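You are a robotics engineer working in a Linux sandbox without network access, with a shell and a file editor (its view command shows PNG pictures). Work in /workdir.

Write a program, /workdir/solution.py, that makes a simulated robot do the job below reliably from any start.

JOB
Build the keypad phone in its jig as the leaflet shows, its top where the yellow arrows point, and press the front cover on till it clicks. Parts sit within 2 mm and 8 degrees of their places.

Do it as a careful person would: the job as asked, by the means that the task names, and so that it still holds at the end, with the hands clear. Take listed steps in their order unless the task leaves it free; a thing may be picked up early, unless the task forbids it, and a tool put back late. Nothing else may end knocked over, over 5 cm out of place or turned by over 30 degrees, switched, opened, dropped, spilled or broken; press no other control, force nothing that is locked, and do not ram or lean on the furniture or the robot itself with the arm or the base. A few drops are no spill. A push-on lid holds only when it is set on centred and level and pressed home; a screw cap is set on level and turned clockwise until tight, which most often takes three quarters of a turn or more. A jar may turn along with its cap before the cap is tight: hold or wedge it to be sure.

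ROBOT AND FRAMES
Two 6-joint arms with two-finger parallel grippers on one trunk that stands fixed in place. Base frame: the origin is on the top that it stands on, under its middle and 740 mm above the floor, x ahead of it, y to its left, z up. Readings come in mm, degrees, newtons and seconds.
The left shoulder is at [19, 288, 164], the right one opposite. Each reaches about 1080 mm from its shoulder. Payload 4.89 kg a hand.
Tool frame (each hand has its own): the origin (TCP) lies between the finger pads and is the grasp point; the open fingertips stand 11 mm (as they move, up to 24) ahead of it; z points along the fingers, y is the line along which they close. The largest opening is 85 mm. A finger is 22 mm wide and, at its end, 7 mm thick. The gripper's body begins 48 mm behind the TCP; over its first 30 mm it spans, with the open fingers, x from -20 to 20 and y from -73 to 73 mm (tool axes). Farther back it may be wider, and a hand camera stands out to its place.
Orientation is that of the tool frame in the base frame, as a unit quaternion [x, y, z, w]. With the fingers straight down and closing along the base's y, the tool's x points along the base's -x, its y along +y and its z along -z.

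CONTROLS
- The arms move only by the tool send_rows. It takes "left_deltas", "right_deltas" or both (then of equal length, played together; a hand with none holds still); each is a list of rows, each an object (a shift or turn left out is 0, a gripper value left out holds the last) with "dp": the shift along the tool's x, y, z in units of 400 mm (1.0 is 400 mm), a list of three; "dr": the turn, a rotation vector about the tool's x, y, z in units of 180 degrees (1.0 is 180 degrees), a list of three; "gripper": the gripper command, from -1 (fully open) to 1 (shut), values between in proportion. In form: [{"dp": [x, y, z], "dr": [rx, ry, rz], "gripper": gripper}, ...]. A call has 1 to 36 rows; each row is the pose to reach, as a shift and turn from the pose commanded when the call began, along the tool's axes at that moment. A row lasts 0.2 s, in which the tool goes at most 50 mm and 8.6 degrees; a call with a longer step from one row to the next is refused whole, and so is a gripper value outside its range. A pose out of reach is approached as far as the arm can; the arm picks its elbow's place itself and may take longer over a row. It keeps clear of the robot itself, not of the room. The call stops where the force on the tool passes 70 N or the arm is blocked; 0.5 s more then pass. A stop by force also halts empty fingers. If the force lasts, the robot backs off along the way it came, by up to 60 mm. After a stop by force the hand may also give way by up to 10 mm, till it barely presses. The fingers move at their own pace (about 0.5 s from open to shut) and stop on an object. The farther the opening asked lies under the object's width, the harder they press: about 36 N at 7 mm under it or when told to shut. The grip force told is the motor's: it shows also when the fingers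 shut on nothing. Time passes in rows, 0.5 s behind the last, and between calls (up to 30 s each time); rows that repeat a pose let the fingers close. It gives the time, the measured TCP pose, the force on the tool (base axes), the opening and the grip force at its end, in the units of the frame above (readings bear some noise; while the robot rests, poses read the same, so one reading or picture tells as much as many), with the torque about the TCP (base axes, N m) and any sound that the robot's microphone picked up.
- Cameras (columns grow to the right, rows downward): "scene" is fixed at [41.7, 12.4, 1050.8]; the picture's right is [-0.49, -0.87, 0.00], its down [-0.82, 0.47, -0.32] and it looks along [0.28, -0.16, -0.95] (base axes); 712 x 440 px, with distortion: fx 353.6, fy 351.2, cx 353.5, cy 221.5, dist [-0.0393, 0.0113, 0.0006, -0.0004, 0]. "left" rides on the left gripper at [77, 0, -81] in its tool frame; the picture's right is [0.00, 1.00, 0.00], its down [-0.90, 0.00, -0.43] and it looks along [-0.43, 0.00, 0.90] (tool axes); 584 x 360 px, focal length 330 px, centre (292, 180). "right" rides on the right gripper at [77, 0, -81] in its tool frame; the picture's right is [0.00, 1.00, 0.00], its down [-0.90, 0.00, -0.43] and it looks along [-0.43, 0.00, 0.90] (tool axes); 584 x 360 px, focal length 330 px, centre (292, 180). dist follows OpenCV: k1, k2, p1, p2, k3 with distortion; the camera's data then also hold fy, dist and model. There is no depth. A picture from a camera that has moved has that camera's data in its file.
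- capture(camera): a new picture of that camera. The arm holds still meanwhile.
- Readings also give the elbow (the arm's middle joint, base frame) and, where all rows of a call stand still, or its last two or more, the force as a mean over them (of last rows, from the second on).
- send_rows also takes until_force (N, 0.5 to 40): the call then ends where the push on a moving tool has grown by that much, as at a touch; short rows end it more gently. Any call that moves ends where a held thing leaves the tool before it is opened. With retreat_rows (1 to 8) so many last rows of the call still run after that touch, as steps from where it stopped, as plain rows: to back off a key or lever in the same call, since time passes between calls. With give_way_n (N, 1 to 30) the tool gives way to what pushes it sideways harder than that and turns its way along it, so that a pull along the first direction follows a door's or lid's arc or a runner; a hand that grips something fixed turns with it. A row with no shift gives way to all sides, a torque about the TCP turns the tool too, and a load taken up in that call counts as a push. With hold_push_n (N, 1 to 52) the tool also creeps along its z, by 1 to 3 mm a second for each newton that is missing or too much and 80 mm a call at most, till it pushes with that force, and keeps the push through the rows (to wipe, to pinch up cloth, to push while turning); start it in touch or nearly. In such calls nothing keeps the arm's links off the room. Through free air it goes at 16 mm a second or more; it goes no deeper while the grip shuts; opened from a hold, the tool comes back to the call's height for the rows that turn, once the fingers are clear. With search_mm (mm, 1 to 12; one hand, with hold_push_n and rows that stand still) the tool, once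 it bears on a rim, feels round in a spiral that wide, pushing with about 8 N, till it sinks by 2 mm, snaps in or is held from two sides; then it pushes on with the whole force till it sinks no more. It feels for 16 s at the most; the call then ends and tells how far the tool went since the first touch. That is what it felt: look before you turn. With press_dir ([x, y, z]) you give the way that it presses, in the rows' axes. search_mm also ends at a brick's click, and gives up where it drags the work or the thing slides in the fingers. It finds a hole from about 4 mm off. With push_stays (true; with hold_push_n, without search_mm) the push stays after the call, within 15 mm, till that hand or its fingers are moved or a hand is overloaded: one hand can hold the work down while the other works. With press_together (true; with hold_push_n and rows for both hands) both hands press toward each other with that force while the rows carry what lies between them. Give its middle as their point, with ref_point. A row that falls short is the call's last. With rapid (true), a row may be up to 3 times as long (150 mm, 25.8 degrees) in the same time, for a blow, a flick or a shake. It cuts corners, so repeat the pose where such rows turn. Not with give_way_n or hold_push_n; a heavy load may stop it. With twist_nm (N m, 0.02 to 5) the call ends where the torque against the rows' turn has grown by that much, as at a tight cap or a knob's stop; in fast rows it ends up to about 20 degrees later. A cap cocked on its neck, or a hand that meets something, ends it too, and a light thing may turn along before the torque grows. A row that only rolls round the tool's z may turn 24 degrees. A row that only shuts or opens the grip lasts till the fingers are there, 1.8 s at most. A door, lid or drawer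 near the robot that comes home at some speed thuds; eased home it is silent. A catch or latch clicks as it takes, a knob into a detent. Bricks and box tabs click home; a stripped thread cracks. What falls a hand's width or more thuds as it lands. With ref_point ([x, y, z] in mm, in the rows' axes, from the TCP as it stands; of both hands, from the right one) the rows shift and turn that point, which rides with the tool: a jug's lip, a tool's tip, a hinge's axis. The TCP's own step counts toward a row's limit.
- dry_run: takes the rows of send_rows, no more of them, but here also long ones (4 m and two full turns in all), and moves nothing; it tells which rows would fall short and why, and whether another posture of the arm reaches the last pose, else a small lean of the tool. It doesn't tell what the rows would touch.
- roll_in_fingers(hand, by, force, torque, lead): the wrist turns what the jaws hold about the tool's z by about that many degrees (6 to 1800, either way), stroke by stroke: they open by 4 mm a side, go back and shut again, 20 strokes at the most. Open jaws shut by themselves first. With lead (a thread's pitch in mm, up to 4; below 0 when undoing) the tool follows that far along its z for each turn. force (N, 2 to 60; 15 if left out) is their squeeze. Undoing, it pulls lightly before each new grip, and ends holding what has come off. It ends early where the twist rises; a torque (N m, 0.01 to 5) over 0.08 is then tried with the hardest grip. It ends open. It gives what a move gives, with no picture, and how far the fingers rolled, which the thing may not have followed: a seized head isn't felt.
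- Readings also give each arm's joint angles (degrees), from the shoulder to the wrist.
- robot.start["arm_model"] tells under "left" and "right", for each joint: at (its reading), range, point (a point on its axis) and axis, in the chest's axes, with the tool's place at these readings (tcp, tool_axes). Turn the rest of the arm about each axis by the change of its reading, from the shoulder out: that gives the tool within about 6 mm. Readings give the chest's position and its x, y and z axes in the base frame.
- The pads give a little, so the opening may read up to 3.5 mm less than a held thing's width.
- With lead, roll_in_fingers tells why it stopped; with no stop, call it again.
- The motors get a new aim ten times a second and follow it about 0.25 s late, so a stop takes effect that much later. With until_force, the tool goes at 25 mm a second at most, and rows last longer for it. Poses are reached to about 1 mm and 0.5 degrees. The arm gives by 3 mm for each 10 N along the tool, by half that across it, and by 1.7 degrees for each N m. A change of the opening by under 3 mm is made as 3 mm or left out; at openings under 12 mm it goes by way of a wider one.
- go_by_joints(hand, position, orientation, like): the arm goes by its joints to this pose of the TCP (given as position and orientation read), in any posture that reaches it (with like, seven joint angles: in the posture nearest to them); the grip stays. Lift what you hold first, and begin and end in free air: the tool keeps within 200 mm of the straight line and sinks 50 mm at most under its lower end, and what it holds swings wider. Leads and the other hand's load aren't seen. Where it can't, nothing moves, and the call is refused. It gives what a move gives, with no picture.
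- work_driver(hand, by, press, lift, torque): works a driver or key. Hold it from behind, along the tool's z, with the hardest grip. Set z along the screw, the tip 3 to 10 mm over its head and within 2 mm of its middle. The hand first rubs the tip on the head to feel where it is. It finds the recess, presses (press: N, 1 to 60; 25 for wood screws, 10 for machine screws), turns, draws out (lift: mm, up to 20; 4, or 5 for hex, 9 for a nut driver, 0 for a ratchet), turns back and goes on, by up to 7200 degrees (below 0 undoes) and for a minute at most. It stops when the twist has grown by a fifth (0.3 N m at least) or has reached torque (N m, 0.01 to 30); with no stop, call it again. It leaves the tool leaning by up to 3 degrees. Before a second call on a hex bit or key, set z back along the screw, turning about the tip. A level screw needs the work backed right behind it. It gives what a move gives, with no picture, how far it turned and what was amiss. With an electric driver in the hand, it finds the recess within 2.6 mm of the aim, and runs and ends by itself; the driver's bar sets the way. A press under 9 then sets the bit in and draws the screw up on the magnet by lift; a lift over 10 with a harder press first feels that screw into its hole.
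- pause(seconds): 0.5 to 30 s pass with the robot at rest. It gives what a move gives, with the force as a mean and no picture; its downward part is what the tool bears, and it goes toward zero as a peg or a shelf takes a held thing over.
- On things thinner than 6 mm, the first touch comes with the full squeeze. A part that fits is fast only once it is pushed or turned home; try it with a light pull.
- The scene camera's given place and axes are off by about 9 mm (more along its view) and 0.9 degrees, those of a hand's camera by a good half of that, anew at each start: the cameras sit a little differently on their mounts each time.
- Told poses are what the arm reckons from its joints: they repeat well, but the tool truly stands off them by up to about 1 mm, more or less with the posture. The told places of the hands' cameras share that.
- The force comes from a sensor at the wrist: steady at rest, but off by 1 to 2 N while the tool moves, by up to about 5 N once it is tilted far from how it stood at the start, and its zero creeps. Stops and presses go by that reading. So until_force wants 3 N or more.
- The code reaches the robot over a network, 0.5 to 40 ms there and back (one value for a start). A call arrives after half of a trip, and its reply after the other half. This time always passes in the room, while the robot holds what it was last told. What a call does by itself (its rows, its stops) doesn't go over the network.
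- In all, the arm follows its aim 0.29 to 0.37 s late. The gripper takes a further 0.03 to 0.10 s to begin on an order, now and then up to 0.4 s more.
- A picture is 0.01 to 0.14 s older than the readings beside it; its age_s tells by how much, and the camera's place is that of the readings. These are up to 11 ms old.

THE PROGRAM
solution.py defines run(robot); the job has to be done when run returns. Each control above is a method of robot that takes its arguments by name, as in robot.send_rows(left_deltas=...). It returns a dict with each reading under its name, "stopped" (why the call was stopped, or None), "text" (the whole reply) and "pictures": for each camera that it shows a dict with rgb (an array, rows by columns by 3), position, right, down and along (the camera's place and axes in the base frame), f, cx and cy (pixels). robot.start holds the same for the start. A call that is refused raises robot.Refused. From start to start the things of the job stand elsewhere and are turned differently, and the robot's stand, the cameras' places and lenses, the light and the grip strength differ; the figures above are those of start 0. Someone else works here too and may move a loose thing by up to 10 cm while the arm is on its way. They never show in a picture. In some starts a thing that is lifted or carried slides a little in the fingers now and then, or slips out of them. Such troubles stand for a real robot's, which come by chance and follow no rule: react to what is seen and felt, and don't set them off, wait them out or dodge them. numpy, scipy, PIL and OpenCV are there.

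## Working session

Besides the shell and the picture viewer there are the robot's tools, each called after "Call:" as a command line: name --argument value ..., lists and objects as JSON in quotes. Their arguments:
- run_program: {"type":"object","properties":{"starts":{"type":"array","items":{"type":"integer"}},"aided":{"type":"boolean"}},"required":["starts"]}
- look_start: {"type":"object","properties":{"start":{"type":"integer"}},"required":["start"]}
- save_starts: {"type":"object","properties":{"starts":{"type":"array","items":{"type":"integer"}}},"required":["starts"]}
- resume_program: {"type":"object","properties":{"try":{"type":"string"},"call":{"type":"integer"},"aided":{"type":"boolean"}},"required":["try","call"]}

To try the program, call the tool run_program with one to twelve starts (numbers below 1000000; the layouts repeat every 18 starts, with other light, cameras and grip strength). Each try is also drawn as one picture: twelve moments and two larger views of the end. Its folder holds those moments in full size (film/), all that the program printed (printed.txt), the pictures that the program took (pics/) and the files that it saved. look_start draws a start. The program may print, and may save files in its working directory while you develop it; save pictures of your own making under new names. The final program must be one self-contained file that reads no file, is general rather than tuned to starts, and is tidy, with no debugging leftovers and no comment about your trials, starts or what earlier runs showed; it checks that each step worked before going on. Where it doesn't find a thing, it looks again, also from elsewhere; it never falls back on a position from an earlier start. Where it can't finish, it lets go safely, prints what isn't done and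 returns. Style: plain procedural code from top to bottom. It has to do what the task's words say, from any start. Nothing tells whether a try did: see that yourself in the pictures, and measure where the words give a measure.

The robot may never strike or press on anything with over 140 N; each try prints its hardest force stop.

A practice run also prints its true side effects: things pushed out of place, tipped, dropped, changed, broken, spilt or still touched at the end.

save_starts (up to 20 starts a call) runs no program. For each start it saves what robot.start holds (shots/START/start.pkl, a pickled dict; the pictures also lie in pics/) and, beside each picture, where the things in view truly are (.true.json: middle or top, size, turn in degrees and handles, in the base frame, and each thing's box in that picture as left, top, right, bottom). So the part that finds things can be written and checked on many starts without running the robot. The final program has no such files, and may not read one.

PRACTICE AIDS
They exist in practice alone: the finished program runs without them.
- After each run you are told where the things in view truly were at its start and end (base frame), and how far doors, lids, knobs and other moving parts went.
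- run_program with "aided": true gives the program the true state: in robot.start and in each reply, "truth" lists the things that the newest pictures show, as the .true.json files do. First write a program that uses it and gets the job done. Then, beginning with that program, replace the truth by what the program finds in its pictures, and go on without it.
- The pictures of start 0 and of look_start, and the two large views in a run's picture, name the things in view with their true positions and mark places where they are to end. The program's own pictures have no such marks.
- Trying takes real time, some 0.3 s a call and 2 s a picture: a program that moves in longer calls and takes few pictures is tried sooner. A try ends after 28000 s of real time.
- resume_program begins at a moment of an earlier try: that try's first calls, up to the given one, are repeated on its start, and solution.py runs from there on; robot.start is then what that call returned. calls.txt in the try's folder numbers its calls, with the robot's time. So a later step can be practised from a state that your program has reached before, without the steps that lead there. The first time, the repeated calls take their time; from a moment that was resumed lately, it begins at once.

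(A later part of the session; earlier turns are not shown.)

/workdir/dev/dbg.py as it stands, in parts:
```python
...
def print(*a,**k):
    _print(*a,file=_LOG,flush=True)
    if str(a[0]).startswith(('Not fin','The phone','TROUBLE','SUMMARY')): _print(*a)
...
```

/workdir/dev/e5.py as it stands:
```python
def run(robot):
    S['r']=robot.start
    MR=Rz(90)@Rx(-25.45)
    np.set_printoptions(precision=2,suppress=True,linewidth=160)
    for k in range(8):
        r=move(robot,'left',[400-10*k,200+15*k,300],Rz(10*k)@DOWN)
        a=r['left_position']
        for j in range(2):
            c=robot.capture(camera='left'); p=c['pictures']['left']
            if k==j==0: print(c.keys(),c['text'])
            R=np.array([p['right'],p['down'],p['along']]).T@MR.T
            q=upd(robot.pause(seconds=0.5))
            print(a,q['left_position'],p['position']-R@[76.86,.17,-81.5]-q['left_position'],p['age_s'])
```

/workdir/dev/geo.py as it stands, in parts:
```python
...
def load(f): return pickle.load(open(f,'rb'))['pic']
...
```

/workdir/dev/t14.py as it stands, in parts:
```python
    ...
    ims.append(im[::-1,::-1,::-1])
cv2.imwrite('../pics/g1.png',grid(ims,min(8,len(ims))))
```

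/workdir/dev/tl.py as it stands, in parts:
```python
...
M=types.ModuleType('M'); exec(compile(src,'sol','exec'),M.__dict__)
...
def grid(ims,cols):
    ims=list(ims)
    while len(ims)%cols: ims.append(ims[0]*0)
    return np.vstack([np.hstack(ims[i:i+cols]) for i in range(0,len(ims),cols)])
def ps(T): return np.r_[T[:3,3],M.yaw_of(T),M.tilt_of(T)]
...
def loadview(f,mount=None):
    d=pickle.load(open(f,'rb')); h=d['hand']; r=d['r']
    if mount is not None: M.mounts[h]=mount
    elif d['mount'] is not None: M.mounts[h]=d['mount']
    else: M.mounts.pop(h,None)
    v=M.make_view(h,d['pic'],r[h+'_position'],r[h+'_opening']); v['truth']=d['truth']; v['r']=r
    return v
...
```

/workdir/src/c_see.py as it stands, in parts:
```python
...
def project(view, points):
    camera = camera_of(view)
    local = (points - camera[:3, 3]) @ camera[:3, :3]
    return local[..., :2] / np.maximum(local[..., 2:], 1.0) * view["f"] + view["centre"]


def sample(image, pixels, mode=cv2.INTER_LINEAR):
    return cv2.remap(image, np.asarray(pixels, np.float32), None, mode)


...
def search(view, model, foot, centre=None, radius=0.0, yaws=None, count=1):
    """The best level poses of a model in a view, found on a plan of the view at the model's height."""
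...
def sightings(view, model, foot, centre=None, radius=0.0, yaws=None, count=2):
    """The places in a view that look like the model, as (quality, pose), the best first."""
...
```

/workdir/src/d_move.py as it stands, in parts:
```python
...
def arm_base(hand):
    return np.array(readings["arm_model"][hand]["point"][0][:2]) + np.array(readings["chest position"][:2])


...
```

Call:
run_program --starts '[2,4,5,7,8,9]' --aided true

```text
start 2: the program ran to its end; ended at 27 s after 16 calls; force stops 0; side effects: none; picture: runs/023_start2/film.png
truly, at the start (base frame, mm): rear shell middle [256.0, 26.0, 19.0], turned -88.0 degrees; flat battery middle [221.0, 195.0, 16.0], turned -88.0 degrees; round loudspeaker middle [285.0, 222.0, 16.0], turned -88.0 degrees; square camera middle [286.0, 177.0, 16.0], turned -88.0 degrees; torch lamp middle [349.0, 74.0, 16.0], turned -88.0 degrees; headphone socket middle [348.0, 124.0, 16.0], turned -88.0 degrees; charging socket middle [346.0, 173.0, 16.0], turned -88.0 degrees; vibration motor middle [345.0, 223.0, 16.0], turned -88.0 degrees; main board middle [253.0, 106.0, 14.0], turned -88.0 degrees; display middle [233.0, -340.0, 15.0], turned -83.0 degrees; earpiece middle [315.0, -392.0, 15.0], turned -83.0 degrees; call key strip middle [241.0, -401.0, 16.0], turned -83.0 degrees; number keypad middle [308.0, -330.0, 16.0], turned -83.0 degrees; front cover middle [261.0, -233.0, 10.0], turned 85.0 degrees; leaflet middle [567.0, -58.0, 133.0], turned -96.0 degrees; parts board middle [285.0, -315.0, 7.0], turned -83.0 degrees
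truly, at the end (base frame, mm): rear shell middle [256.0, 26.0, 19.0], turned -88.0 degrees; flat battery middle [221.0, 195.0, 16.0], turned -88.0 degrees; round loudspeaker middle [285.0, 222.0, 16.0], turned -88.0 degrees; square camera middle [286.0, 177.0, 16.0], turned -88.0 degrees; torch lamp middle [349.0, 74.0, 16.0], turned -88.0 degrees; headphone socket middle [348.0, 124.0, 16.0], turned -88.0 degrees; charging socket middle [346.0, 173.0, 16.0], turned -88.0 degrees; main board middle [253.0, 106.0, 14.0], turned -88.0 degrees; display middle [233.0, -340.0, 15.0], turned -83.0 degrees; earpiece middle [315.0, -392.0, 15.0], turned -83.0 degrees; call key strip middle [241.0, -401.0, 16.0], turned -83.0 degrees; number keypad middle [308.0, -330.0, 16.0], turned -83.0 degrees; front cover middle [261.0, -233.0, 10.0], turned 85.0 degrees; parts board middle [285.0, -315.0, 7.0], turned -83.0 degrees; leaflet middle [567.0, -58.0, 133.0], turned -96.0 degrees; parts board middle [278.0, 116.0, 7.0], turned -88.0 degrees
Not finished: the jig was not found. Still to be fitted: ['rear shell', 'battery', 'loudspeaker', 'camera', 'torch', 'headphone socket', 'charging socket', 'motor', 'main board', 'display', 'earpiece', 'call key strip', 'keypad', 'front cover']

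start 4: the program ran to its end; ended at 496 s after 447 calls; force stops 0; side effects: none; picture: runs/023_start4/film.png
truly, at the start (base frame, mm): rear shell middle [221.0, 86.0, 19.0], turned -78.0 degrees; flat battery middle [157.0, 246.0, 16.0], turned -78.0 degrees; round loudspeaker middle [216.0, 284.0, 16.0], turned -78.0 degrees; main board middle [205.0, 164.0, 14.0], turned -78.0 degrees; display middle [194.0, -264.0, 15.0], turned -111.0 degrees; call key strip middle [172.0, -322.0, 16.0], turned -111.0 degrees; number keypad middle [264.0, -290.0, 16.0], turned -111.0 degrees; front cover middle [282.0, -194.0, 10.0], turned -75.0 degrees; leaflet middle [543.0, -141.0, 133.0], turned -93.0 degrees; parts board middle [252.0, -267.0, 7.0], turned -111.0 degrees
truly, at the end (base frame, mm): rear shell middle [272.0, -50.0, 28.0], turned -90.0 degrees; flat battery middle [257.0, -50.0, 26.0], turned -90.0 degrees; round loudspeaker middle [300.0, -39.0, 26.0], turned -87.0 degrees; square camera middle [289.0, -63.0, 26.0], turned -107.0 degrees; torch lamp middle [305.0, 149.0, 16.0], turned -78.0 degrees; main board middle [205.0, 164.0, 14.0], turned -78.0 degrees; display middle [194.0, -264.0, 15.0], turned -111.0 degrees; earpiece middle [242.0, -349.0, 15.0], turned -111.0 degrees; call key strip middle [172.0, -322.0, 16.0], turned -111.0 degrees; number keypad middle [264.0, -290.0, 16.0], turned -111.0 degrees; front cover middle [282.0, -194.0, 10.0], turned -75.0 degrees; leaflet middle [543.0, -141.0, 133.0], turned -93.0 degrees; parts board middle [252.0, -267.0, 7.0], turned -111.0 degrees; parts board middle [227.0, 179.0, 7.0], turned -78.0 degrees
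Not finished: the camera could not be seated. Still to be fitted: ['camera', 'torch', 'headphone socket', 'charging socket', 'motor', 'main board', 'display', 'earpiece', 'call key strip', 'keypad', 'front cover']

start 5: the program ran to its end; ended at 1206 s after 1000 calls; force stops 0; side effects: none; picture: runs/023_start5/film.png
truly, at the start (base frame, mm): rear shell middle [214.0, 119.0, 19.0], turned -84.0 degrees; flat battery middle [168.0, 285.0, 16.0], turned -84.0 degrees; round loudspeaker middle [230.0, 316.0, 16.0], turned -84.0 degrees; torch lamp middle [305.0, 173.0, 16.0], turned -84.0 degrees; headphone socket middle [300.0, 223.0, 16.0], turned -84.0 degrees; main board middle [207.0, 198.0, 14.0], turned -84.0 degrees; display middle [227.0, -273.0, 15.0], turned -90.0 degrees; earpiece middle [302.0, -335.0, 15.0], turned -90.0 degrees; call key strip middle [227.0, -335.0, 16.0], turned -90.0 degrees; number keypad middle [302.0, -273.0, 16.0], turned -90.0 degrees; front cover middle [347.0, -152.0, 11.0], turned -50.0 degrees; leaflet middle [571.0, -69.0, 133.0], turned -91.0 degrees; parts board middle [282.0, -255.0, 7.0], turned -90.0 degrees
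truly, at the end (base frame, mm): rear shell middle [272.0, -51.0, 28.0], turned -90.0 degrees; main board middle [272.0, -51.0, 31.0], turned -90.0 degrees; display middle [295.0, -51.0, 32.0], turned -90.0 degrees; earpiece middle [326.0, -50.0, 32.0], turned -90.0 degrees; call key strip middle [262.0, -51.0, 34.0], turned -90.0 degrees; number keypad middle [234.0, -51.0, 34.0], turned -90.0 degrees; front cover middle [347.0, -152.0, 11.0], turned -50.0 degrees; parts board middle [282.0, -255.0, 7.0], turned -90.0 degrees; leaflet middle [571.0, -69.0, 133.0], turned -91.0 degrees; parts board middle [230.0, 211.0, 7.0], turned -84.0 degrees
Not finished: the front cover was not found. Still to be fitted: ['front cover']

start 7: the program ran to its end; ended at 28 s after 17 calls; force stops 0; side effects: none; picture: runs/023_start7/film.png
truly, at the start (base frame, mm): rear shell middle [256.0, 100.0, 19.0], turned -65.0 degrees; flat battery middle [156.0, 241.0, 16.0], turned -65.0 degrees; round loudspeaker middle [204.0, 291.0, 16.0], turned -65.0 degrees; main board middle [222.0, 172.0, 14.0], turned -65.0 degrees; display middle [190.0, -284.0, 15.0], turned -98.0 degrees; call key strip middle [182.0, -346.0, 16.0], turned -98.0 degrees; number keypad middle [265.0, -294.0, 16.0], turned -98.0 degrees; front cover middle [282.0, -187.0, 10.0], turned 100.0 degrees; leaflet middle [510.0, -180.0, 133.0], turned -93.0 degrees; parts board middle [240.0, 192.0, 7.0], turned -65.0 degrees
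truly, at the end (base frame, mm): rear shell middle [256.0, 100.0, 19.0], turned -65.0 degrees; flat battery middle [156.0, 241.0, 16.0], turned -65.0 degrees; round loudspeaker middle [204.0, 291.0, 16.0], turned -65.0 degrees; main board middle [222.0, 172.0, 14.0], turned -65.0 degrees; display middle [190.0, -284.0, 15.0], turned -98.0 degrees; earpiece middle [257.0, -356.0, 15.0], turned -98.0 degrees; call key strip middle [182.0, -346.0, 16.0], turned -98.0 degrees; number keypad middle [265.0, -294.0, 16.0], turned -98.0 degrees; front cover middle [282.0, -187.0, 10.0], turned 100.0 degrees; parts board middle [247.0, -274.0, 7.0], turned -98.0 degrees; leaflet middle [510.0, -180.0, 133.0], turned -93.0 degrees
Not finished: the jig was not found. Still to be fitted: ['rear shell', 'battery', 'loudspeaker', 'camera', 'torch', 'headphone socket', 'charging socket', 'motor', 'main board', 'display', 'earpiece', 'call key strip', 'keypad', 'front cover']

start 8: the program ran to its end; ended at 651 s after 559 calls; force stops 0; side effects: none; picture: runs/023_start8/film.png
truly, at the start (base frame, mm): rear shell middle [299.0, 24.0, 19.0], turned -91.0 degrees; flat battery middle [272.0, 194.0, 16.0], turned -91.0 degrees; round loudspeaker middle [338.0, 218.0, 16.0], turned -91.0 degrees; torch lamp middle [395.0, 67.0, 16.0], turned -91.0 degrees; headphone socket middle [396.0, 117.0, 16.0], turned -91.0 degrees; main board middle [300.0, 104.0, 14.0], turned -91.0 degrees; display middle [220.0, -290.0, 15.0], turned -103.0 degrees; earpiece middle [280.0, -367.0, 15.0], turned -103.0 degrees; call key strip middle [207.0, -351.0, 16.0], turned -103.0 degrees; number keypad middle [293.0, -307.0, 16.0], turned -103.0 degrees; front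 cover middle [272.0, -220.0, 10.0], turned -103.0 degrees; leaflet middle [581.0, -203.0, 133.0], turned -90.0 degrees; parts board middle [278.0, -285.0, 7.0], turned -103.0 degrees; parts board middle [326.0, 113.0, 7.0], turned -91.0 degrees
truly, at the end (base frame, mm): rear shell middle [322.0, -100.0, 28.0], turned -90.0 degrees; flat battery middle [309.0, -101.0, 26.0], turned -90.0 degrees; round loudspeaker middle [351.0, -91.0, 26.0], turned -83.0 degrees; headphone socket middle [374.0, -112.0, 27.0], turned -90.0 degrees; main board middle [300.0, 104.0, 14.0], turned -91.0 degrees; display middle [220.0, -290.0, 15.0], turned -103.0 degrees; earpiece middle [280.0, -367.0, 15.0], turned -103.0 degrees; call key strip middle [207.0, -351.0, 16.0], turned -103.0 degrees; number keypad middle [293.0, -307.0, 16.0], turned -103.0 degrees; front cover middle [272.0, -220.0, 10.0], turned -103.0 degrees; parts board middle [278.0, -285.0, 7.0], turned -103.0 degrees; leaflet middle [581.0, -203.0, 133.0], turned -90.0 degrees
Not finished: the headphone socket was not found. Still to be fitted: ['headphone socket', 'charging socket', 'motor', 'main board', 'display', 'earpiece', 'call key strip', 'keypad', 'front cover']

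start 9: the program ran to its end; ended at 334 s after 308 calls; force stops 0; side effects: none; picture: runs/023_start9/film.png
truly, at the start (base frame, mm): rear shell middle [95.0, 121.0, 19.0], turned -87.0 degrees; flat battery middle [56.0, 290.0, 16.0], turned -87.0 degrees; main board middle [91.0, 201.0, 14.0], turned -87.0 degrees; display middle [141.0, -218.0, 15.0], turned -87.0 degrees; call key strip middle [145.0, -279.0, 16.0], turned -87.0 degrees; number keypad middle [216.0, -213.0, 16.0], turned -87.0 degrees; front cover middle [171.0, -136.0, 10.0], turned -87.0 degrees; leaflet middle [479.0, 104.0, 133.0], turned -84.0 degrees
truly, at the end (base frame, mm): rear shell middle [222.0, 0.0, 28.0], turned -90.0 degrees; flat battery middle [208.0, -1.0, 26.0], turned -90.0 degrees; round loudspeaker middle [120.0, 318.0, 16.0], turned -87.0 degrees; square camera middle [122.0, 273.0, 16.0], turned -87.0 degrees; headphone socket middle [185.0, 221.0, 16.0], turned -87.0 degrees; charging socket middle [182.0, 271.0, 16.0], turned -87.0 degrees; vibration motor middle [180.0, 321.0, 16.0], turned -87.0 degrees; main board middle [91.0, 201.0, 14.0], turned -87.0 degrees; earpiece middle [220.0, -275.0, 15.0], turned -87.0 degrees; call key strip middle [145.0, -279.0, 16.0], turned -87.0 degrees; number keypad middle [216.0, -213.0, 16.0], turned -87.0 degrees; front cover middle [171.0, -136.0, 10.0], turned -87.0 degrees; parts board middle [115.0, 213.0, 7.0], turned -87.0 degrees; leaflet middle [479.0, 104.0, 133.0], turned -84.0 degrees
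Not finished: the loudspeaker is out of reach. Still to be fitted: ['loudspeaker', 'camera', 'torch', 'headphone socket', 'charging socket', 'motor', 'main board', 'display', 'earpiece', 'call key strip', 'keypad', 'front cover']
```

```bash
cd /workdir && python3 dev/st.py 'runs/023*'; cat runs/023_start2/log.txt; cat runs/023_start2/calls.txt | head -20; ls runs/023_start2 runs/023_start7; cat dev/t7.py; cat dev/tl.py
```

```text
023_start2 FAIL Not finished: the jig was not found. Still to be fitted: ['rear she | 
023_start4 FAIL Not finished: the camera could not be seated. Still to be fitted: [ | rear shell: G h3.05 h1.25 h1.65 G | battery: G h2.02 h0.22 | camera: G h1.77 h1.77 h-3.23 G DROP NOPICK G NOPICK G NOPICK G NOPICK G NOPICK
023_start5 FAIL Not finished: the front cover was not found. Still to be fitted: [' | battery: G h2.12 h0.12 | camera: G h2.07 h-0.23 | charging socket: G h1.77 h-0.23 | motor: G h1.77 h-0.13 | display: G h1.50 h-0.40 | earpiece: G h0.77 h0.47 G NOPICK G NOPICK G | call key strip: G h1.39 h1.09 h-0.11 G | keypad: G h1.29 h1.09 h1.39 h1.39 h0.99 h1.19 G | front cover: unseen unseen unseen unseen survey survey unseen unseen
023_start7 FAIL Not finished: the jig was not found. Still to be fitted: ['rear she | 
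023_start8 FAIL Not finished: the headphone socket was not found. Still to be fitte | battery: G h2.02 h0.12 | loudspeaker: G h1.07 h1.27 h1.27 h1.57 h0.17 | camera: G h1.57 h1.17 h1.37 G NOPICK G NOPICK G | torch: G h2.17 h0.07 | headphone socket: G h1.97 h1.77 h1.77 unseen unseen unseen unseen survey unseen survey
023_start9 FAIL Not finished: the loudspeaker is out of reach. Still to be fitted:  | rear shell: G h2.35 h0.75 h0.95 h2.16 h0.25 | battery: G-15) G h2.12 h1.92 h0.22 | loudspeaker:
      ! call 12 {'stopped': 'stopped in row 8 (left hand): the arm was blocked; the commanded pose is no', 'hardest press of base, trunk or arm so far': '42 N'} ([259.2  87.1 238.1]) [[-0.2, 0.5, 0.2]]
      ! call 14 {'hardest press of base, trunk or arm so far': '42 N'} ([ 250.  -220.2  238.9]) [[0.1, 0.8, 0.0]]
Not finished: the jig was not found. Still to be fitted: ['rear shell', 'battery', 'loudspeaker', 'camera', 'torch', 'headphone socket', 'charging socket', 'motor', 'main board', 'display', 'earpiece', 'call key strip', 'keypad', 'front cover']
      ! call 16 {'hardest press of base, trunk or arm so far': '42 N'} ([ 250.1 -220.1  239.1]) [[0.1, 0.9, -0.1]]
1 2.8 s send_rows
2 5.5 s send_rows
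3 8.5 s send_rows
4 11.1 s send_rows
5 11.1 s dry_run
6 13.4 s send_rows
7 13.4 s capture
8 15.2 s dry_run
9 17.1 s send_rows
10 17.1 s capture
11 18.9 s dry_run
12 21.7 s send_rows
13 21.7 s dry_run
14 24.4 s send_rows
15 24.4 s capture
16 26.9 s send_rows
runs/023_start2:
calls.txt
film
film.png
log.txt
pics
printed.txt
solution.py
v000_.pkl
v001_.pkl
v002_.pkl

runs/023_start7:
calls.txt
film
film.png
log.txt
pics
printed.txt
solution.py
v000_.pkl
v001_.pkl
v002_.pkl
v003_.pkl
from tl import *
import sys
fs=sys.argv[2:]
ims=[]
for f in fs:
    f=glob.glob(f+'*.pkl')[0]
    v=loadview(f); ims.append(draw(v,[],2))
cv2.imwrite('/workdir/pics/'+sys.argv[1],grid(ims,2 if len(ims)>1 else 1))
# offline helpers
import sys,glob,pickle,time,types
import numpy as np, cv2
np.set_printoptions(precision=2,suppress=True,linewidth=170)
src=''.join(open(f).read() for f in sorted(glob.glob('/workdir/src/[a-y]_*.py')))
M=types.ModuleType('M'); exec(compile(src,'sol','exec'),M.__dict__)
def oldview(f,hand):
    d=pickle.load(open(f,'rb')); r=d['r']
    return M.make_view(hand,d['pic'],r[hand+'_position'],r[hand+'_opening'])
def draw(view,items,sc=2,boxes=(),crop=None):
    im=cv2.resize(np.clip(view['rgb'],0,255).astype(np.uint8)[:,:,::-1],None,fx=sc,fy=sc,interpolation=cv2.INTER_CUBIC).copy()
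    cs,_=cv2.findContours(cv2.resize(view['free'],None,fx=sc,fy=sc,interpolation=cv2.INTER_NEAREST),cv2.RETR_LIST,cv2.CHAIN_APPROX_NONE)
    cv2.drawContours(im,cs,-1,(255,0,255),1)
    for model,pose in items:
        e=M.find_edges(view,model,pose,1.5)
        px=(M.project(view,M.transform(pose,model['points']))+.5)*sc-.5
        for p,s,f,o in zip(px,e['seen'],e['found'],e['offset']):
            if s and abs(p).max()<1e4: cv2.circle(im,tuple(np.round(p).astype(int).tolist()),1,(0,255,0) if f and abs(o)<1 else (0,0,255),-1)
    if crop is not None:
        c=((M.project(view,crop[0])+.5)*sc).astype(int); w=crop[1]
        im=cv2.getRectSubPix(im,(w,w),(float(c[0]),float(c[1])))
    return im[::-1,::-1].copy()
def grid(ims,cols):
    ims=list(ims)
    while len(ims)%cols: ims.append(ims[0]*0)
    return np.vstack([np.hstack(ims[i:i+cols]) for i in range(0,len(ims),cols)])
def ps(T): return np.r_[T[:3,3],M.yaw_of(T),M.tilt_of(T)]
TN={'rear shell':'rear shell','battery':'flat battery','loudspeaker':'round loudspeaker','camera':'square camera','torch':'torch lamp','headphone socket':'headphone socket','charging socket':'charging socket','motor':'vibration motor','main board':'main board','display':'display','earpiece':'earpiece','call key strip':'call key strip','keypad':'number keypad','front cover':'front cover'}
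def loadview(f,mount=None):
    d=pickle.load(open(f,'rb')); h=d['hand']; r=d['r']
    if mount is not None: M.mounts[h]=mount
    elif d['mount'] is not None: M.mounts[h]=d['mount']
    else: M.mounts.pop(h,None)
    v=M.make_view(h,d['pic'],r[h+'_position'],r[h+'_opening']); v['truth']=d['truth']; v['r']=r
    return v
def truths(run):
    T={}
    for f in sorted(glob.glob(run+'/v*.pkl')):
        for t in pickle.load(open(f,'rb'))['truth'] or []: T.setdefault(t['name'],t)
    return T
```

```bash
cd /workdir/dev && python3 t7.py g1.png ../runs/023_start2/v000 ../runs/023_start2/v001 ../runs/023_start7/v000 ../runs/023_start7/v001; cat ../runs/023_start7/log.txt; python3 - <<'E'
from tl import *
for s in (2,7):
  for f in sorted(glob.glob(f'../runs/023_start{s}/v*.pkl')):
    v=loadview(f); print(f,v['pose'][:3,3],[(round(q,2),ps(p)) for q,p in M.sightings(v,M.JIG,0)], [ps(p) for p in M.search(v,M.JIG,0,count=2)])
E
```

```text
Not finished: the jig was not found. Still to be fitted: ['rear shell', 'battery', 'loudspeaker', 'camera', 'torch', 'headphone socket', 'charging socket', 'motor', 'main board', 'display', 'earpiece', 'call key strip', 'keypad', 'front cover']
../runs/023_start2/v000_.pkl [200.4 -60.1 239.7] [(0.28, array([330.77, -98.68,   0.  ,  -0.3 ,   0.  ])), (0.28, array([ 249.85, -431.9 ,    0.  , -101.71,    0.  ]))] [array([330.28, -98.65,   0.  ,   0.  ,   0.  ]), array([ 246.28, -430.15,    0.  , -103.85,    0.  ])]
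../runs/023_start2/v001_.pkl [320.2 -60.4 240.4] [(0.29, array([ 325.86, -100.72,    0.  ,    0.25,    0.  ])), (0.15, array([ 553.64, -172.14,    0.  ,  168.89,    0.  ]))] [array([325.44, -99.29,   0.  ,   0.  ,   0.  ]), array([ 553.44, -172.79,    0.  ,  168.46,    0.  ])]
../runs/023_start2/v002_.pkl [ 250.  -220.2  238.9] [(0.31, array([328.81, -94.46,   0.  ,   0.24,   0.  ])), (0.27, array([587.75,  59.09,   0.  , -54.7 ,   0.  ]))] [array([327.3, -93.1,   0. ,   0. ,   0. ]), array([588.3 ,  59.9 ,   0.  , -55.38,   0.  ])]
../runs/023_start7/v000_.pkl [200.9 -60.3 239.7] [(0.03, array([273.28, -55.96,   0.  ,  -0.42,   0.  ]))] [array([273.85, -55.28,   0.  ,   0.  ,   0.  ])]
../runs/023_start7/v001_.pkl [320.4 -59.9 240.3] [(0.03, array([273.35, -55.3 ,   0.  ,  -0.37,   0.  ]))] [array([273.36, -54.71,   0.  ,   0.  ,   0.  ])]
../runs/023_start7/v002_.pkl [249.3 119.4 240.7] [(0.06, array([271.62, -57.72,   0.  ,  -0.47,   0.  ]))] [array([272.21, -58.02,   0.  ,   0.  ,   0.  ])]
../runs/023_start7/v003_.pkl [ 250.7 -219.9  240.2] [(0.02, array([273.82, -53.35,   0.  ,  -0.36,   0.  ]))] [array([273.88, -52.54,   0.  ,   0.  ,   0.  ])]
```

View /workdir/pics/g1.png

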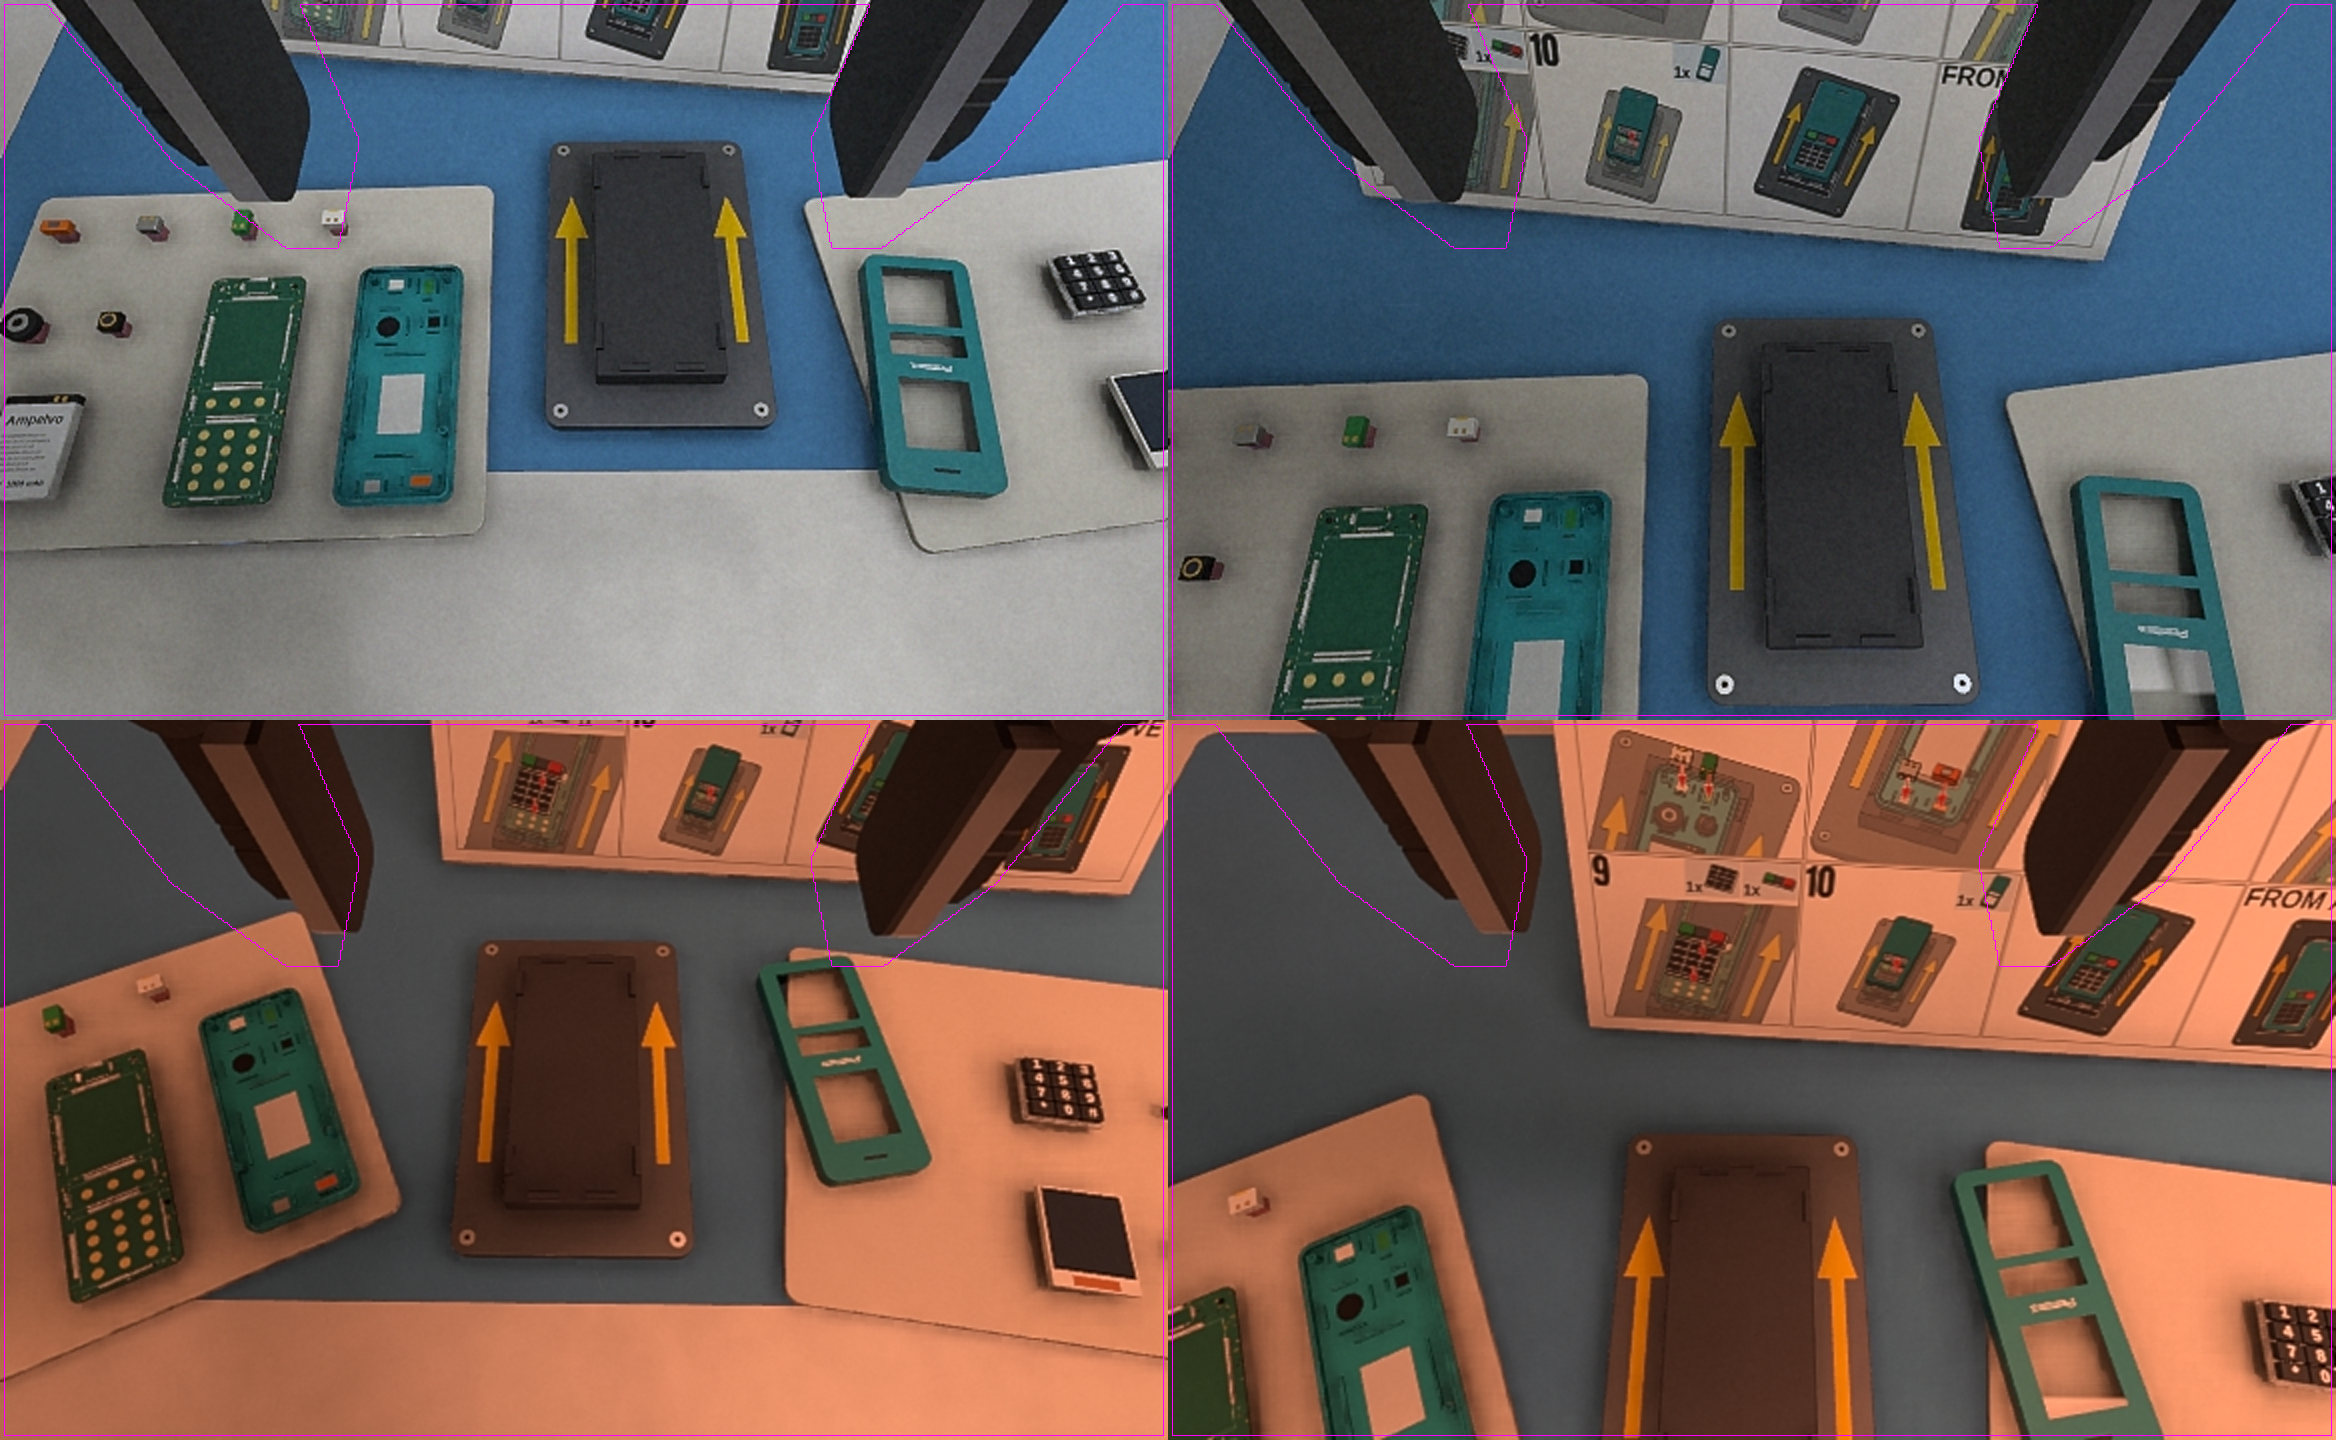

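```bash
cd /workdir/dev && cat > t20.py <<'E'
from tl import *
import os
def hue(px):
    l=np.log(px.reshape(-1,3).astype(np.float32)+15); return np.median(l-l.mean(1,keepdims=True),0), np.median(px)
for run in sorted(glob.glob('../runs/02[23]_*')):
    fs=sorted(glob.glob(run+'/v*.pkl'))
    print(run)
    for h in ('left','right'):
        F=[];J=[];B=[]
        for f in fs[:60:2]:
            d=pickle.load(open(f,'rb'))
            if d['hand']!=h: continue
            v=loadview(f); raw=d['pic']['rgb']
            core=cv2.erode((v['free']==0).astype(np.uint8),np.ones((31,31),np.uint8),borderValue=0)>0
            if core.sum()<50: continue
            F.append(np.r_[hue(raw[core])])
            jig={0:(322,-100)}
            t=[t for t in d['truth'] or [] if t['name']=='parts board']
            for b in t[:1]:
                c=np.array(b['centre']); p=np.random.default_rng(0).uniform(-90,90,(400,3))*[1,1,0]+[c[0],c[1],5]
                px=M.project(v,p); ok=M.sample(v['free'],px[None],cv2.INTER_NEAREST)[0]>0
                if ok.sum()>100: B.append(np.r_[hue(M.sample(raw,px[ok][None]))])
        if F: print('  ',h,'finger',np.mean(F,0),np.std(F,0),'board',np.median(B,0) if B else None,np.std(B,0) if B else None)
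E
python3 t20.py
```

```text
../runs/022_start0
   left finger [-0.02  0.02  0.01 69.12] [ 0.03  0.    0.03 15.5 ] board [  0.04   0.02  -0.06 156.  ] [ 0.01  0.    0.   15.39]
   right finger [ 0.01  0.01 -0.02 46.43] [0.02 0.   0.02 3.82] board [  0.06   0.02  -0.07 147.  ] [ 0.07  0.05  0.02 22.07]
../runs/022_start1
   left finger [-0.01  0.02 -0.01 34.62] [0.01 0.   0.01 3.81] board [  0.04   0.03  -0.06 143.  ] [ 0.03  0.01  0.02 14.07]
   right finger [ 0.02  0.01 -0.03 44.64] [0.01 0.   0.01 3.86] board [  0.05   0.02  -0.07 148.  ] [ 0.09  0.06  0.02 25.96]
../runs/022_start11
   left finger [-0.03  0.01  0.01 40.5 ] [0.02 0.   0.03 5.02] board [  0.02   0.02  -0.04 201.  ] [ 0.    0.    0.   23.54]
   right finger [-0.02  0.01  0.01 41.5 ] [0.02 0.   0.03 5.52] board [  0.03   0.02  -0.05 140.  ] [ 0.08  0.06  0.02 26.65]
../runs/022_start17
   left finger [-0.06  0.01  0.06 23.5 ] [0.02 0.   0.02 2.5 ] board [ -0.01   0.01  -0.   140.5 ] [ 0.    0.    0.   17.67]
   right finger [ 0.02 -0.   -0.02 37.14] [0.02 0.   0.02 4.2 ] board [  0.07   0.01  -0.07 128.  ] [ 0.07  0.05  0.02 23.08]
../runs/022_start3
   left finger [ 0.02  0.02 -0.04 33.5 ] [0.02 0.   0.02 5.81] board [  0.09   0.02  -0.11 148.  ] [0. 0. 0. 9.]
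   right finger [ 0.    0.02 -0.02 36.18] [0.02 0.   0.02 3.86] board [  0.05   0.03  -0.08 125.  ] [ 0.07  0.05  0.02 23.54]
../runs/022_start6
   left finger [ 0.03  0.01 -0.04 40.12] [0.02 0.   0.02 5.3 ] board [  0.08   0.01  -0.1  150.5 ] [ 0.   0.   0.  15.1]
   right finger [ 0.04  0.01 -0.04 37.32] [0.02 0.   0.02 4.12] board [  0.08   0.02  -0.09 134.  ] [ 0.03  0.03  0.01 23.77]
../runs/023_start2
   left finger [ 0.02  0.01 -0.03 35.5 ] [0.   0.   0.01 0.5 ] board [  0.05   0.02  -0.08 128.5 ] [ 0.01  0.    0.01 17.5 ]
../runs/023_start4
   left finger [ 0.    0.01 -0.01 41.5 ] [0.01 0.   0.01 4.03] board [  0.05   0.02  -0.07 180.  ] [ 0.    0.    0.   13.32]
   right finger [-0.03  0.01  0.01 47.77] [ 0.02  0.    0.02 13.73] board [  0.02   0.02  -0.04 140.  ] [ 0.01  0.01  0.01 20.7 ]
../runs/023_start5
   left finger [-0.05  0.03  0.02 50.62] [0.02 0.   0.02 4.5 ] board [ -0.     0.03  -0.03 235.5 ] [ 0.    0.02  0.01 21.83]
   right finger [ 0.01  0.02 -0.04 36.36] [0.02 0.   0.02 4.72] board [  0.06   0.04  -0.09 117.5 ] [ 0.05  0.04  0.01 22.56]
../runs/023_start7
   left finger [ 0.35 -0.04 -0.3  37.5 ] [0.01 0.   0.01 3.5 ] board [ 0.4  -0.03 -0.37 91.25] [0.   0.   0.   7.25]
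../runs/023_start8
   left finger [-0.03  0.02  0.01 46.75] [0.02 0.   0.02 5.76] board [  0.02   0.02  -0.04 180.  ] [ 0.01  0.    0.   21.78]
   right finger [-0.03  0.02  0.   38.77] [0.01 0.   0.01 3.4 ] board [  0.01   0.03  -0.04 140.5 ] [ 0.09  0.06  0.02 27.19]
../runs/023_start9
   left finger [ 0.01  0.   -0.02 42.  ] [0.02 0.   0.02 3.61] board [  0.06   0.01  -0.07 172.  ] [ 0.01  0.    0.01 17.87]
   right finger [ 0.    0.01 -0.01 54.5 ] [ 0.02  0.    0.02 19.72] board [  0.05   0.02  -0.06 138.  ] [ 0.05  0.03  0.02 25.3 ]
```

View /workdir/runs/023_start2/film.png

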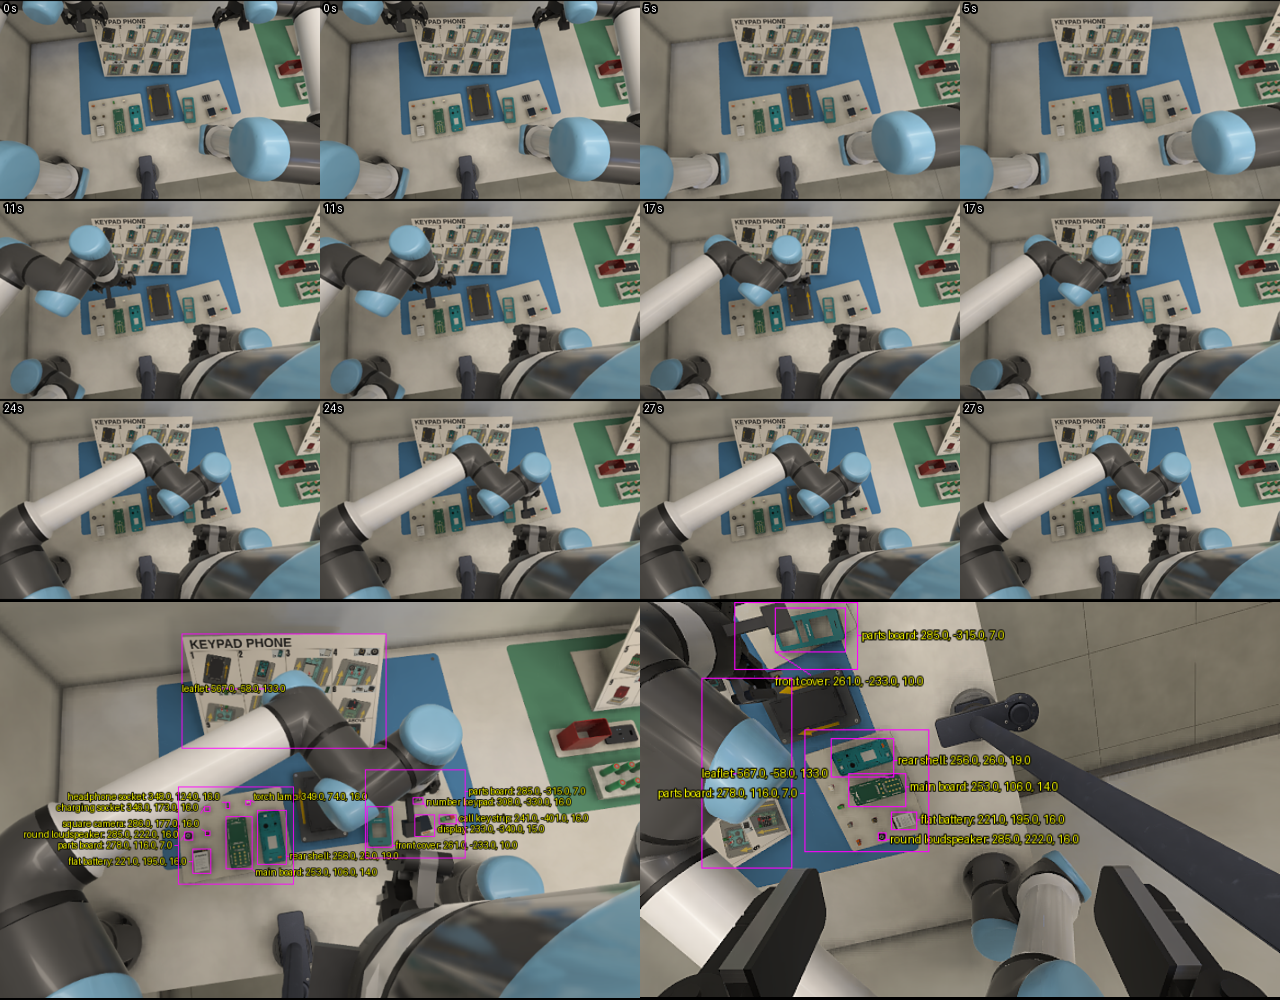

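```bash
cd /workdir/dev && ls ../runs/023_start2/film ../shots/2/pics; python3 - <<'E'
from tl import *
for f in sorted(glob.glob('../runs/023_start2/v*.pkl')):
    r=pickle.load(open(f,'rb'))['r']; print({k:r[k] for k in r if 'elbow' in k or 'position' in k or 'joint' in k})
for s in range(18):
    st=pickle.load(open(f'../shots/{s}/start.pkl','rb')); print(s,st['arm_model']['left']['point'][0],st['arm_model']['right']['point'][0],st['chest position'],st['left_elbow'],st['left_position'],st['right_position'])
ims=[cv2.imread(glob.glob(f'../shots/{s}/pics/*scene.png')[0]) for s in range(18)]
ims=[cv2.putText(cv2.resize(i,None,fx=.6,fy=.6,interpolation=cv2.INTER_AREA),str(s),(5,25),0,0.9,(0,0,255),2) for s,i in enumerate(ims)]
cv2.imwrite('../pics/g1.png',grid(ims,4))
E
```

```text
../runs/023_start2/film:
00_0s.png
01_0s.png
02_5s.png
03_5s.png
04_11s.png
05_11s.png
06_17s.png
07_17s.png
08_24s.png
09_24s.png
10_27s.png
11_27s.png

../shots/2/pics:
000_left.json
000_left.png
000_left.true.json
000_right.json
000_right.png
000_right.true.json
000_scene.json
000_scene.png
000_scene.true.json
{'left_position': [200.4, -60.1, 239.7], 'left_joint angles': [58.1, 0.6, 0.0, 105.4, 106.1, 89.9, 58.1], 'left_elbow': [56.0, 412.9, 589.2], 'right_position': [11.4, -91.3, 682.0], 'right_joint angles': [74.5, 0.2, 0.0, 31.0, 31.1, 89.9, -0.5], 'right_elbow': [54.0, -417.1, 589.0], 'chest position': [0.2, -0.1, 163.9], "left joints allow a turn about the tool's z of": [230.0, -110.0], "right joints allow a turn about the tool's z of": [170.0, -170.0]}
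{'left_position': [320.2, -60.4, 240.4], 'left_joint angles': [47.3, 6.9, 0.0, 98.5, 105.5, 89.9, 47.3], 'left_elbow': [89.1, 378.2, 585.9], 'right_position': [11.5, -91.3, 682.0], 'right_joint angles': [74.5, 0.2, 0.0, 31.0, 31.1, 89.9, -0.6], 'right_elbow': [54.0, -417.1, 589.0], 'chest position': [0.2, -0.1, 163.9], "left joints allow a turn about the tool's z of": [220.0, -120.0], "right joints allow a turn about the tool's z of": [170.0, -170.0]}
{'left_position': [250.0, -220.2, 238.9], 'left_joint angles': [61.9, 23.6, 0.0, 77.0, 100.4, 90.1, 61.9], 'left_elbow': [133.8, 267.0, 553.7], 'right_position': [11.4, -91.2, 681.9], 'right_joint angles': [74.5, 0.2, 0.0, 31.0, 31.1, 89.9, -0.5], 'right_elbow': [54.0, -417.1, 589.0], 'chest position': [0.2, -0.1, 163.9], "left joints allow a turn about the tool's z of": [230.0, -110.0], "right joints allow a turn about the tool's z of": [170.0, -170.0]}
0 [60.0, 420.0, 0.0] [60.0, -420.0, 0.0] [-0.1, 0.1, 163.8] [116.0, 395.0, 585.0] [545.8, 128.3, 306.4] [674.5, -412.4, 282.6]
1 [60.0, 420.0, 0.0] [60.0, -420.0, 0.0] [-0.1, -0.0, 164.1] [101.9, 409.0, 587.0] [576.9, 230.5, 310.3] [526.9, -191.7, 346.2]
2 [60.0, 420.0, 0.0] [60.0, -420.0, 0.0] [0.2, -0.1, 163.9] [114.8, 395.2, 584.9] [546.2, 126.8, 347.9] [512.9, -391.7, 307.0]
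3 [60.0, 420.0, 0.0] [60.0, -420.0, 0.0] [-0.0, 0.0, 164.2] [106.0, 428.0, 587.0] [602.1, 466.7, 254.9] [544.8, -131.3, 277.4]
4 [60.0, 420.0, 0.0] [60.0, -420.0, 0.0] [0.1, 0.1, 163.9] [120.0, 411.0, 585.1] [606.9, 265.1, 331.3] [518.2, -214.0, 247.4]
5 [60.0, 420.0, 0.0] [60.0, -420.0, 0.0] [-0.0, 0.0, 164.0] [106.8, 417.0, 586.1] [598.3, 326.9, 260.9] [547.1, -233.4, 309.4]
6 [60.0, 420.0, 0.0] [60.0, -420.0, 0.0] [-0.0, 0.1, 164.0] [136.9, 384.0, 581.1] [553.1, 92.9, 337.0] [557.5, -444.5, 295.9]
7 [60.0, 420.0, 0.0] [60.0, -420.0, 0.0] [-0.0, 0.1, 163.9] [63.8, 412.1, 589.0] [524.3, 197.2, 334.2] [533.4, -174.9, 342.3]
8 [60.0, 420.0, 0.0] [60.0, -420.0, 0.0] [-0.1, 0.1, 164.0] [152.0, 396.9, 578.0] [610.7, 192.3, 272.0] [500.2, -343.5, 254.8]
9 [60.0, 420.0, 0.0] [60.0, -420.0, 0.0] [0.1, -0.0, 164.1] [21.9, 402.0, 587.0] [530.3, 413.0, 338.6] [542.6, -142.5, 320.1]
10 [60.0, 420.0, 0.0] [60.0, -420.0, 0.0] [0.1, 0.0, 164.1] [122.0, 415.0, 585.1] [616.9, 301.4, 337.8] [638.3, -221.0, 243.5]
11 [60.0, 420.0, 0.0] [60.0, -420.0, 0.0] [0.0, -0.0, 163.9] [49.2, 410.1, 589.1] [556.5, 413.1, 338.2] [528.5, -187.1, 343.6]
12 [60.0, 420.0, 0.0] [60.0, -420.0, 0.0] [-0.0, 0.2, 164.0] [125.8, 391.3, 583.0] [547.9, 120.7, 264.8] [624.4, -368.8, 258.7]
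13 [60.0, 420.0, 0.0] [60.0, -420.0, 0.0] [0.1, 0.0, 164.0] [141.0, 381.0, 579.0] [554.7, 85.9, 344.5] [533.2, -343.0, 343.7]
14 [60.0, 420.0, 0.0] [60.0, -420.0, 0.0] [-0.0, -0.1, 164.0] [145.9, 378.1, 577.9] [555.6, 77.4, 325.0] [592.1, -497.9, 342.6]
15 [60.0, 420.0, 0.0] [60.0, -420.0, 0.0] [0.2, -0.1, 163.8] [141.0, 418.1, 580.9] [635.4, 321.0, 280.8] [626.6, -282.0, 297.6]
16 [60.0, 420.0, 0.0] [60.0, -420.0, 0.0] [0.0, 0.0, 163.9] [116.9, 394.0, 583.9] [547.4, 123.3, 347.3] [660.8, -442.6, 305.7]
17 [60.0, 420.0, 0.0] [60.0, -420.0, 0.0] [-0.1, 0.1, 164.0] [14.9, 416.2, 586.9] [498.0, 259.0, 333.6] [531.0, -180.0, 346.2]
```

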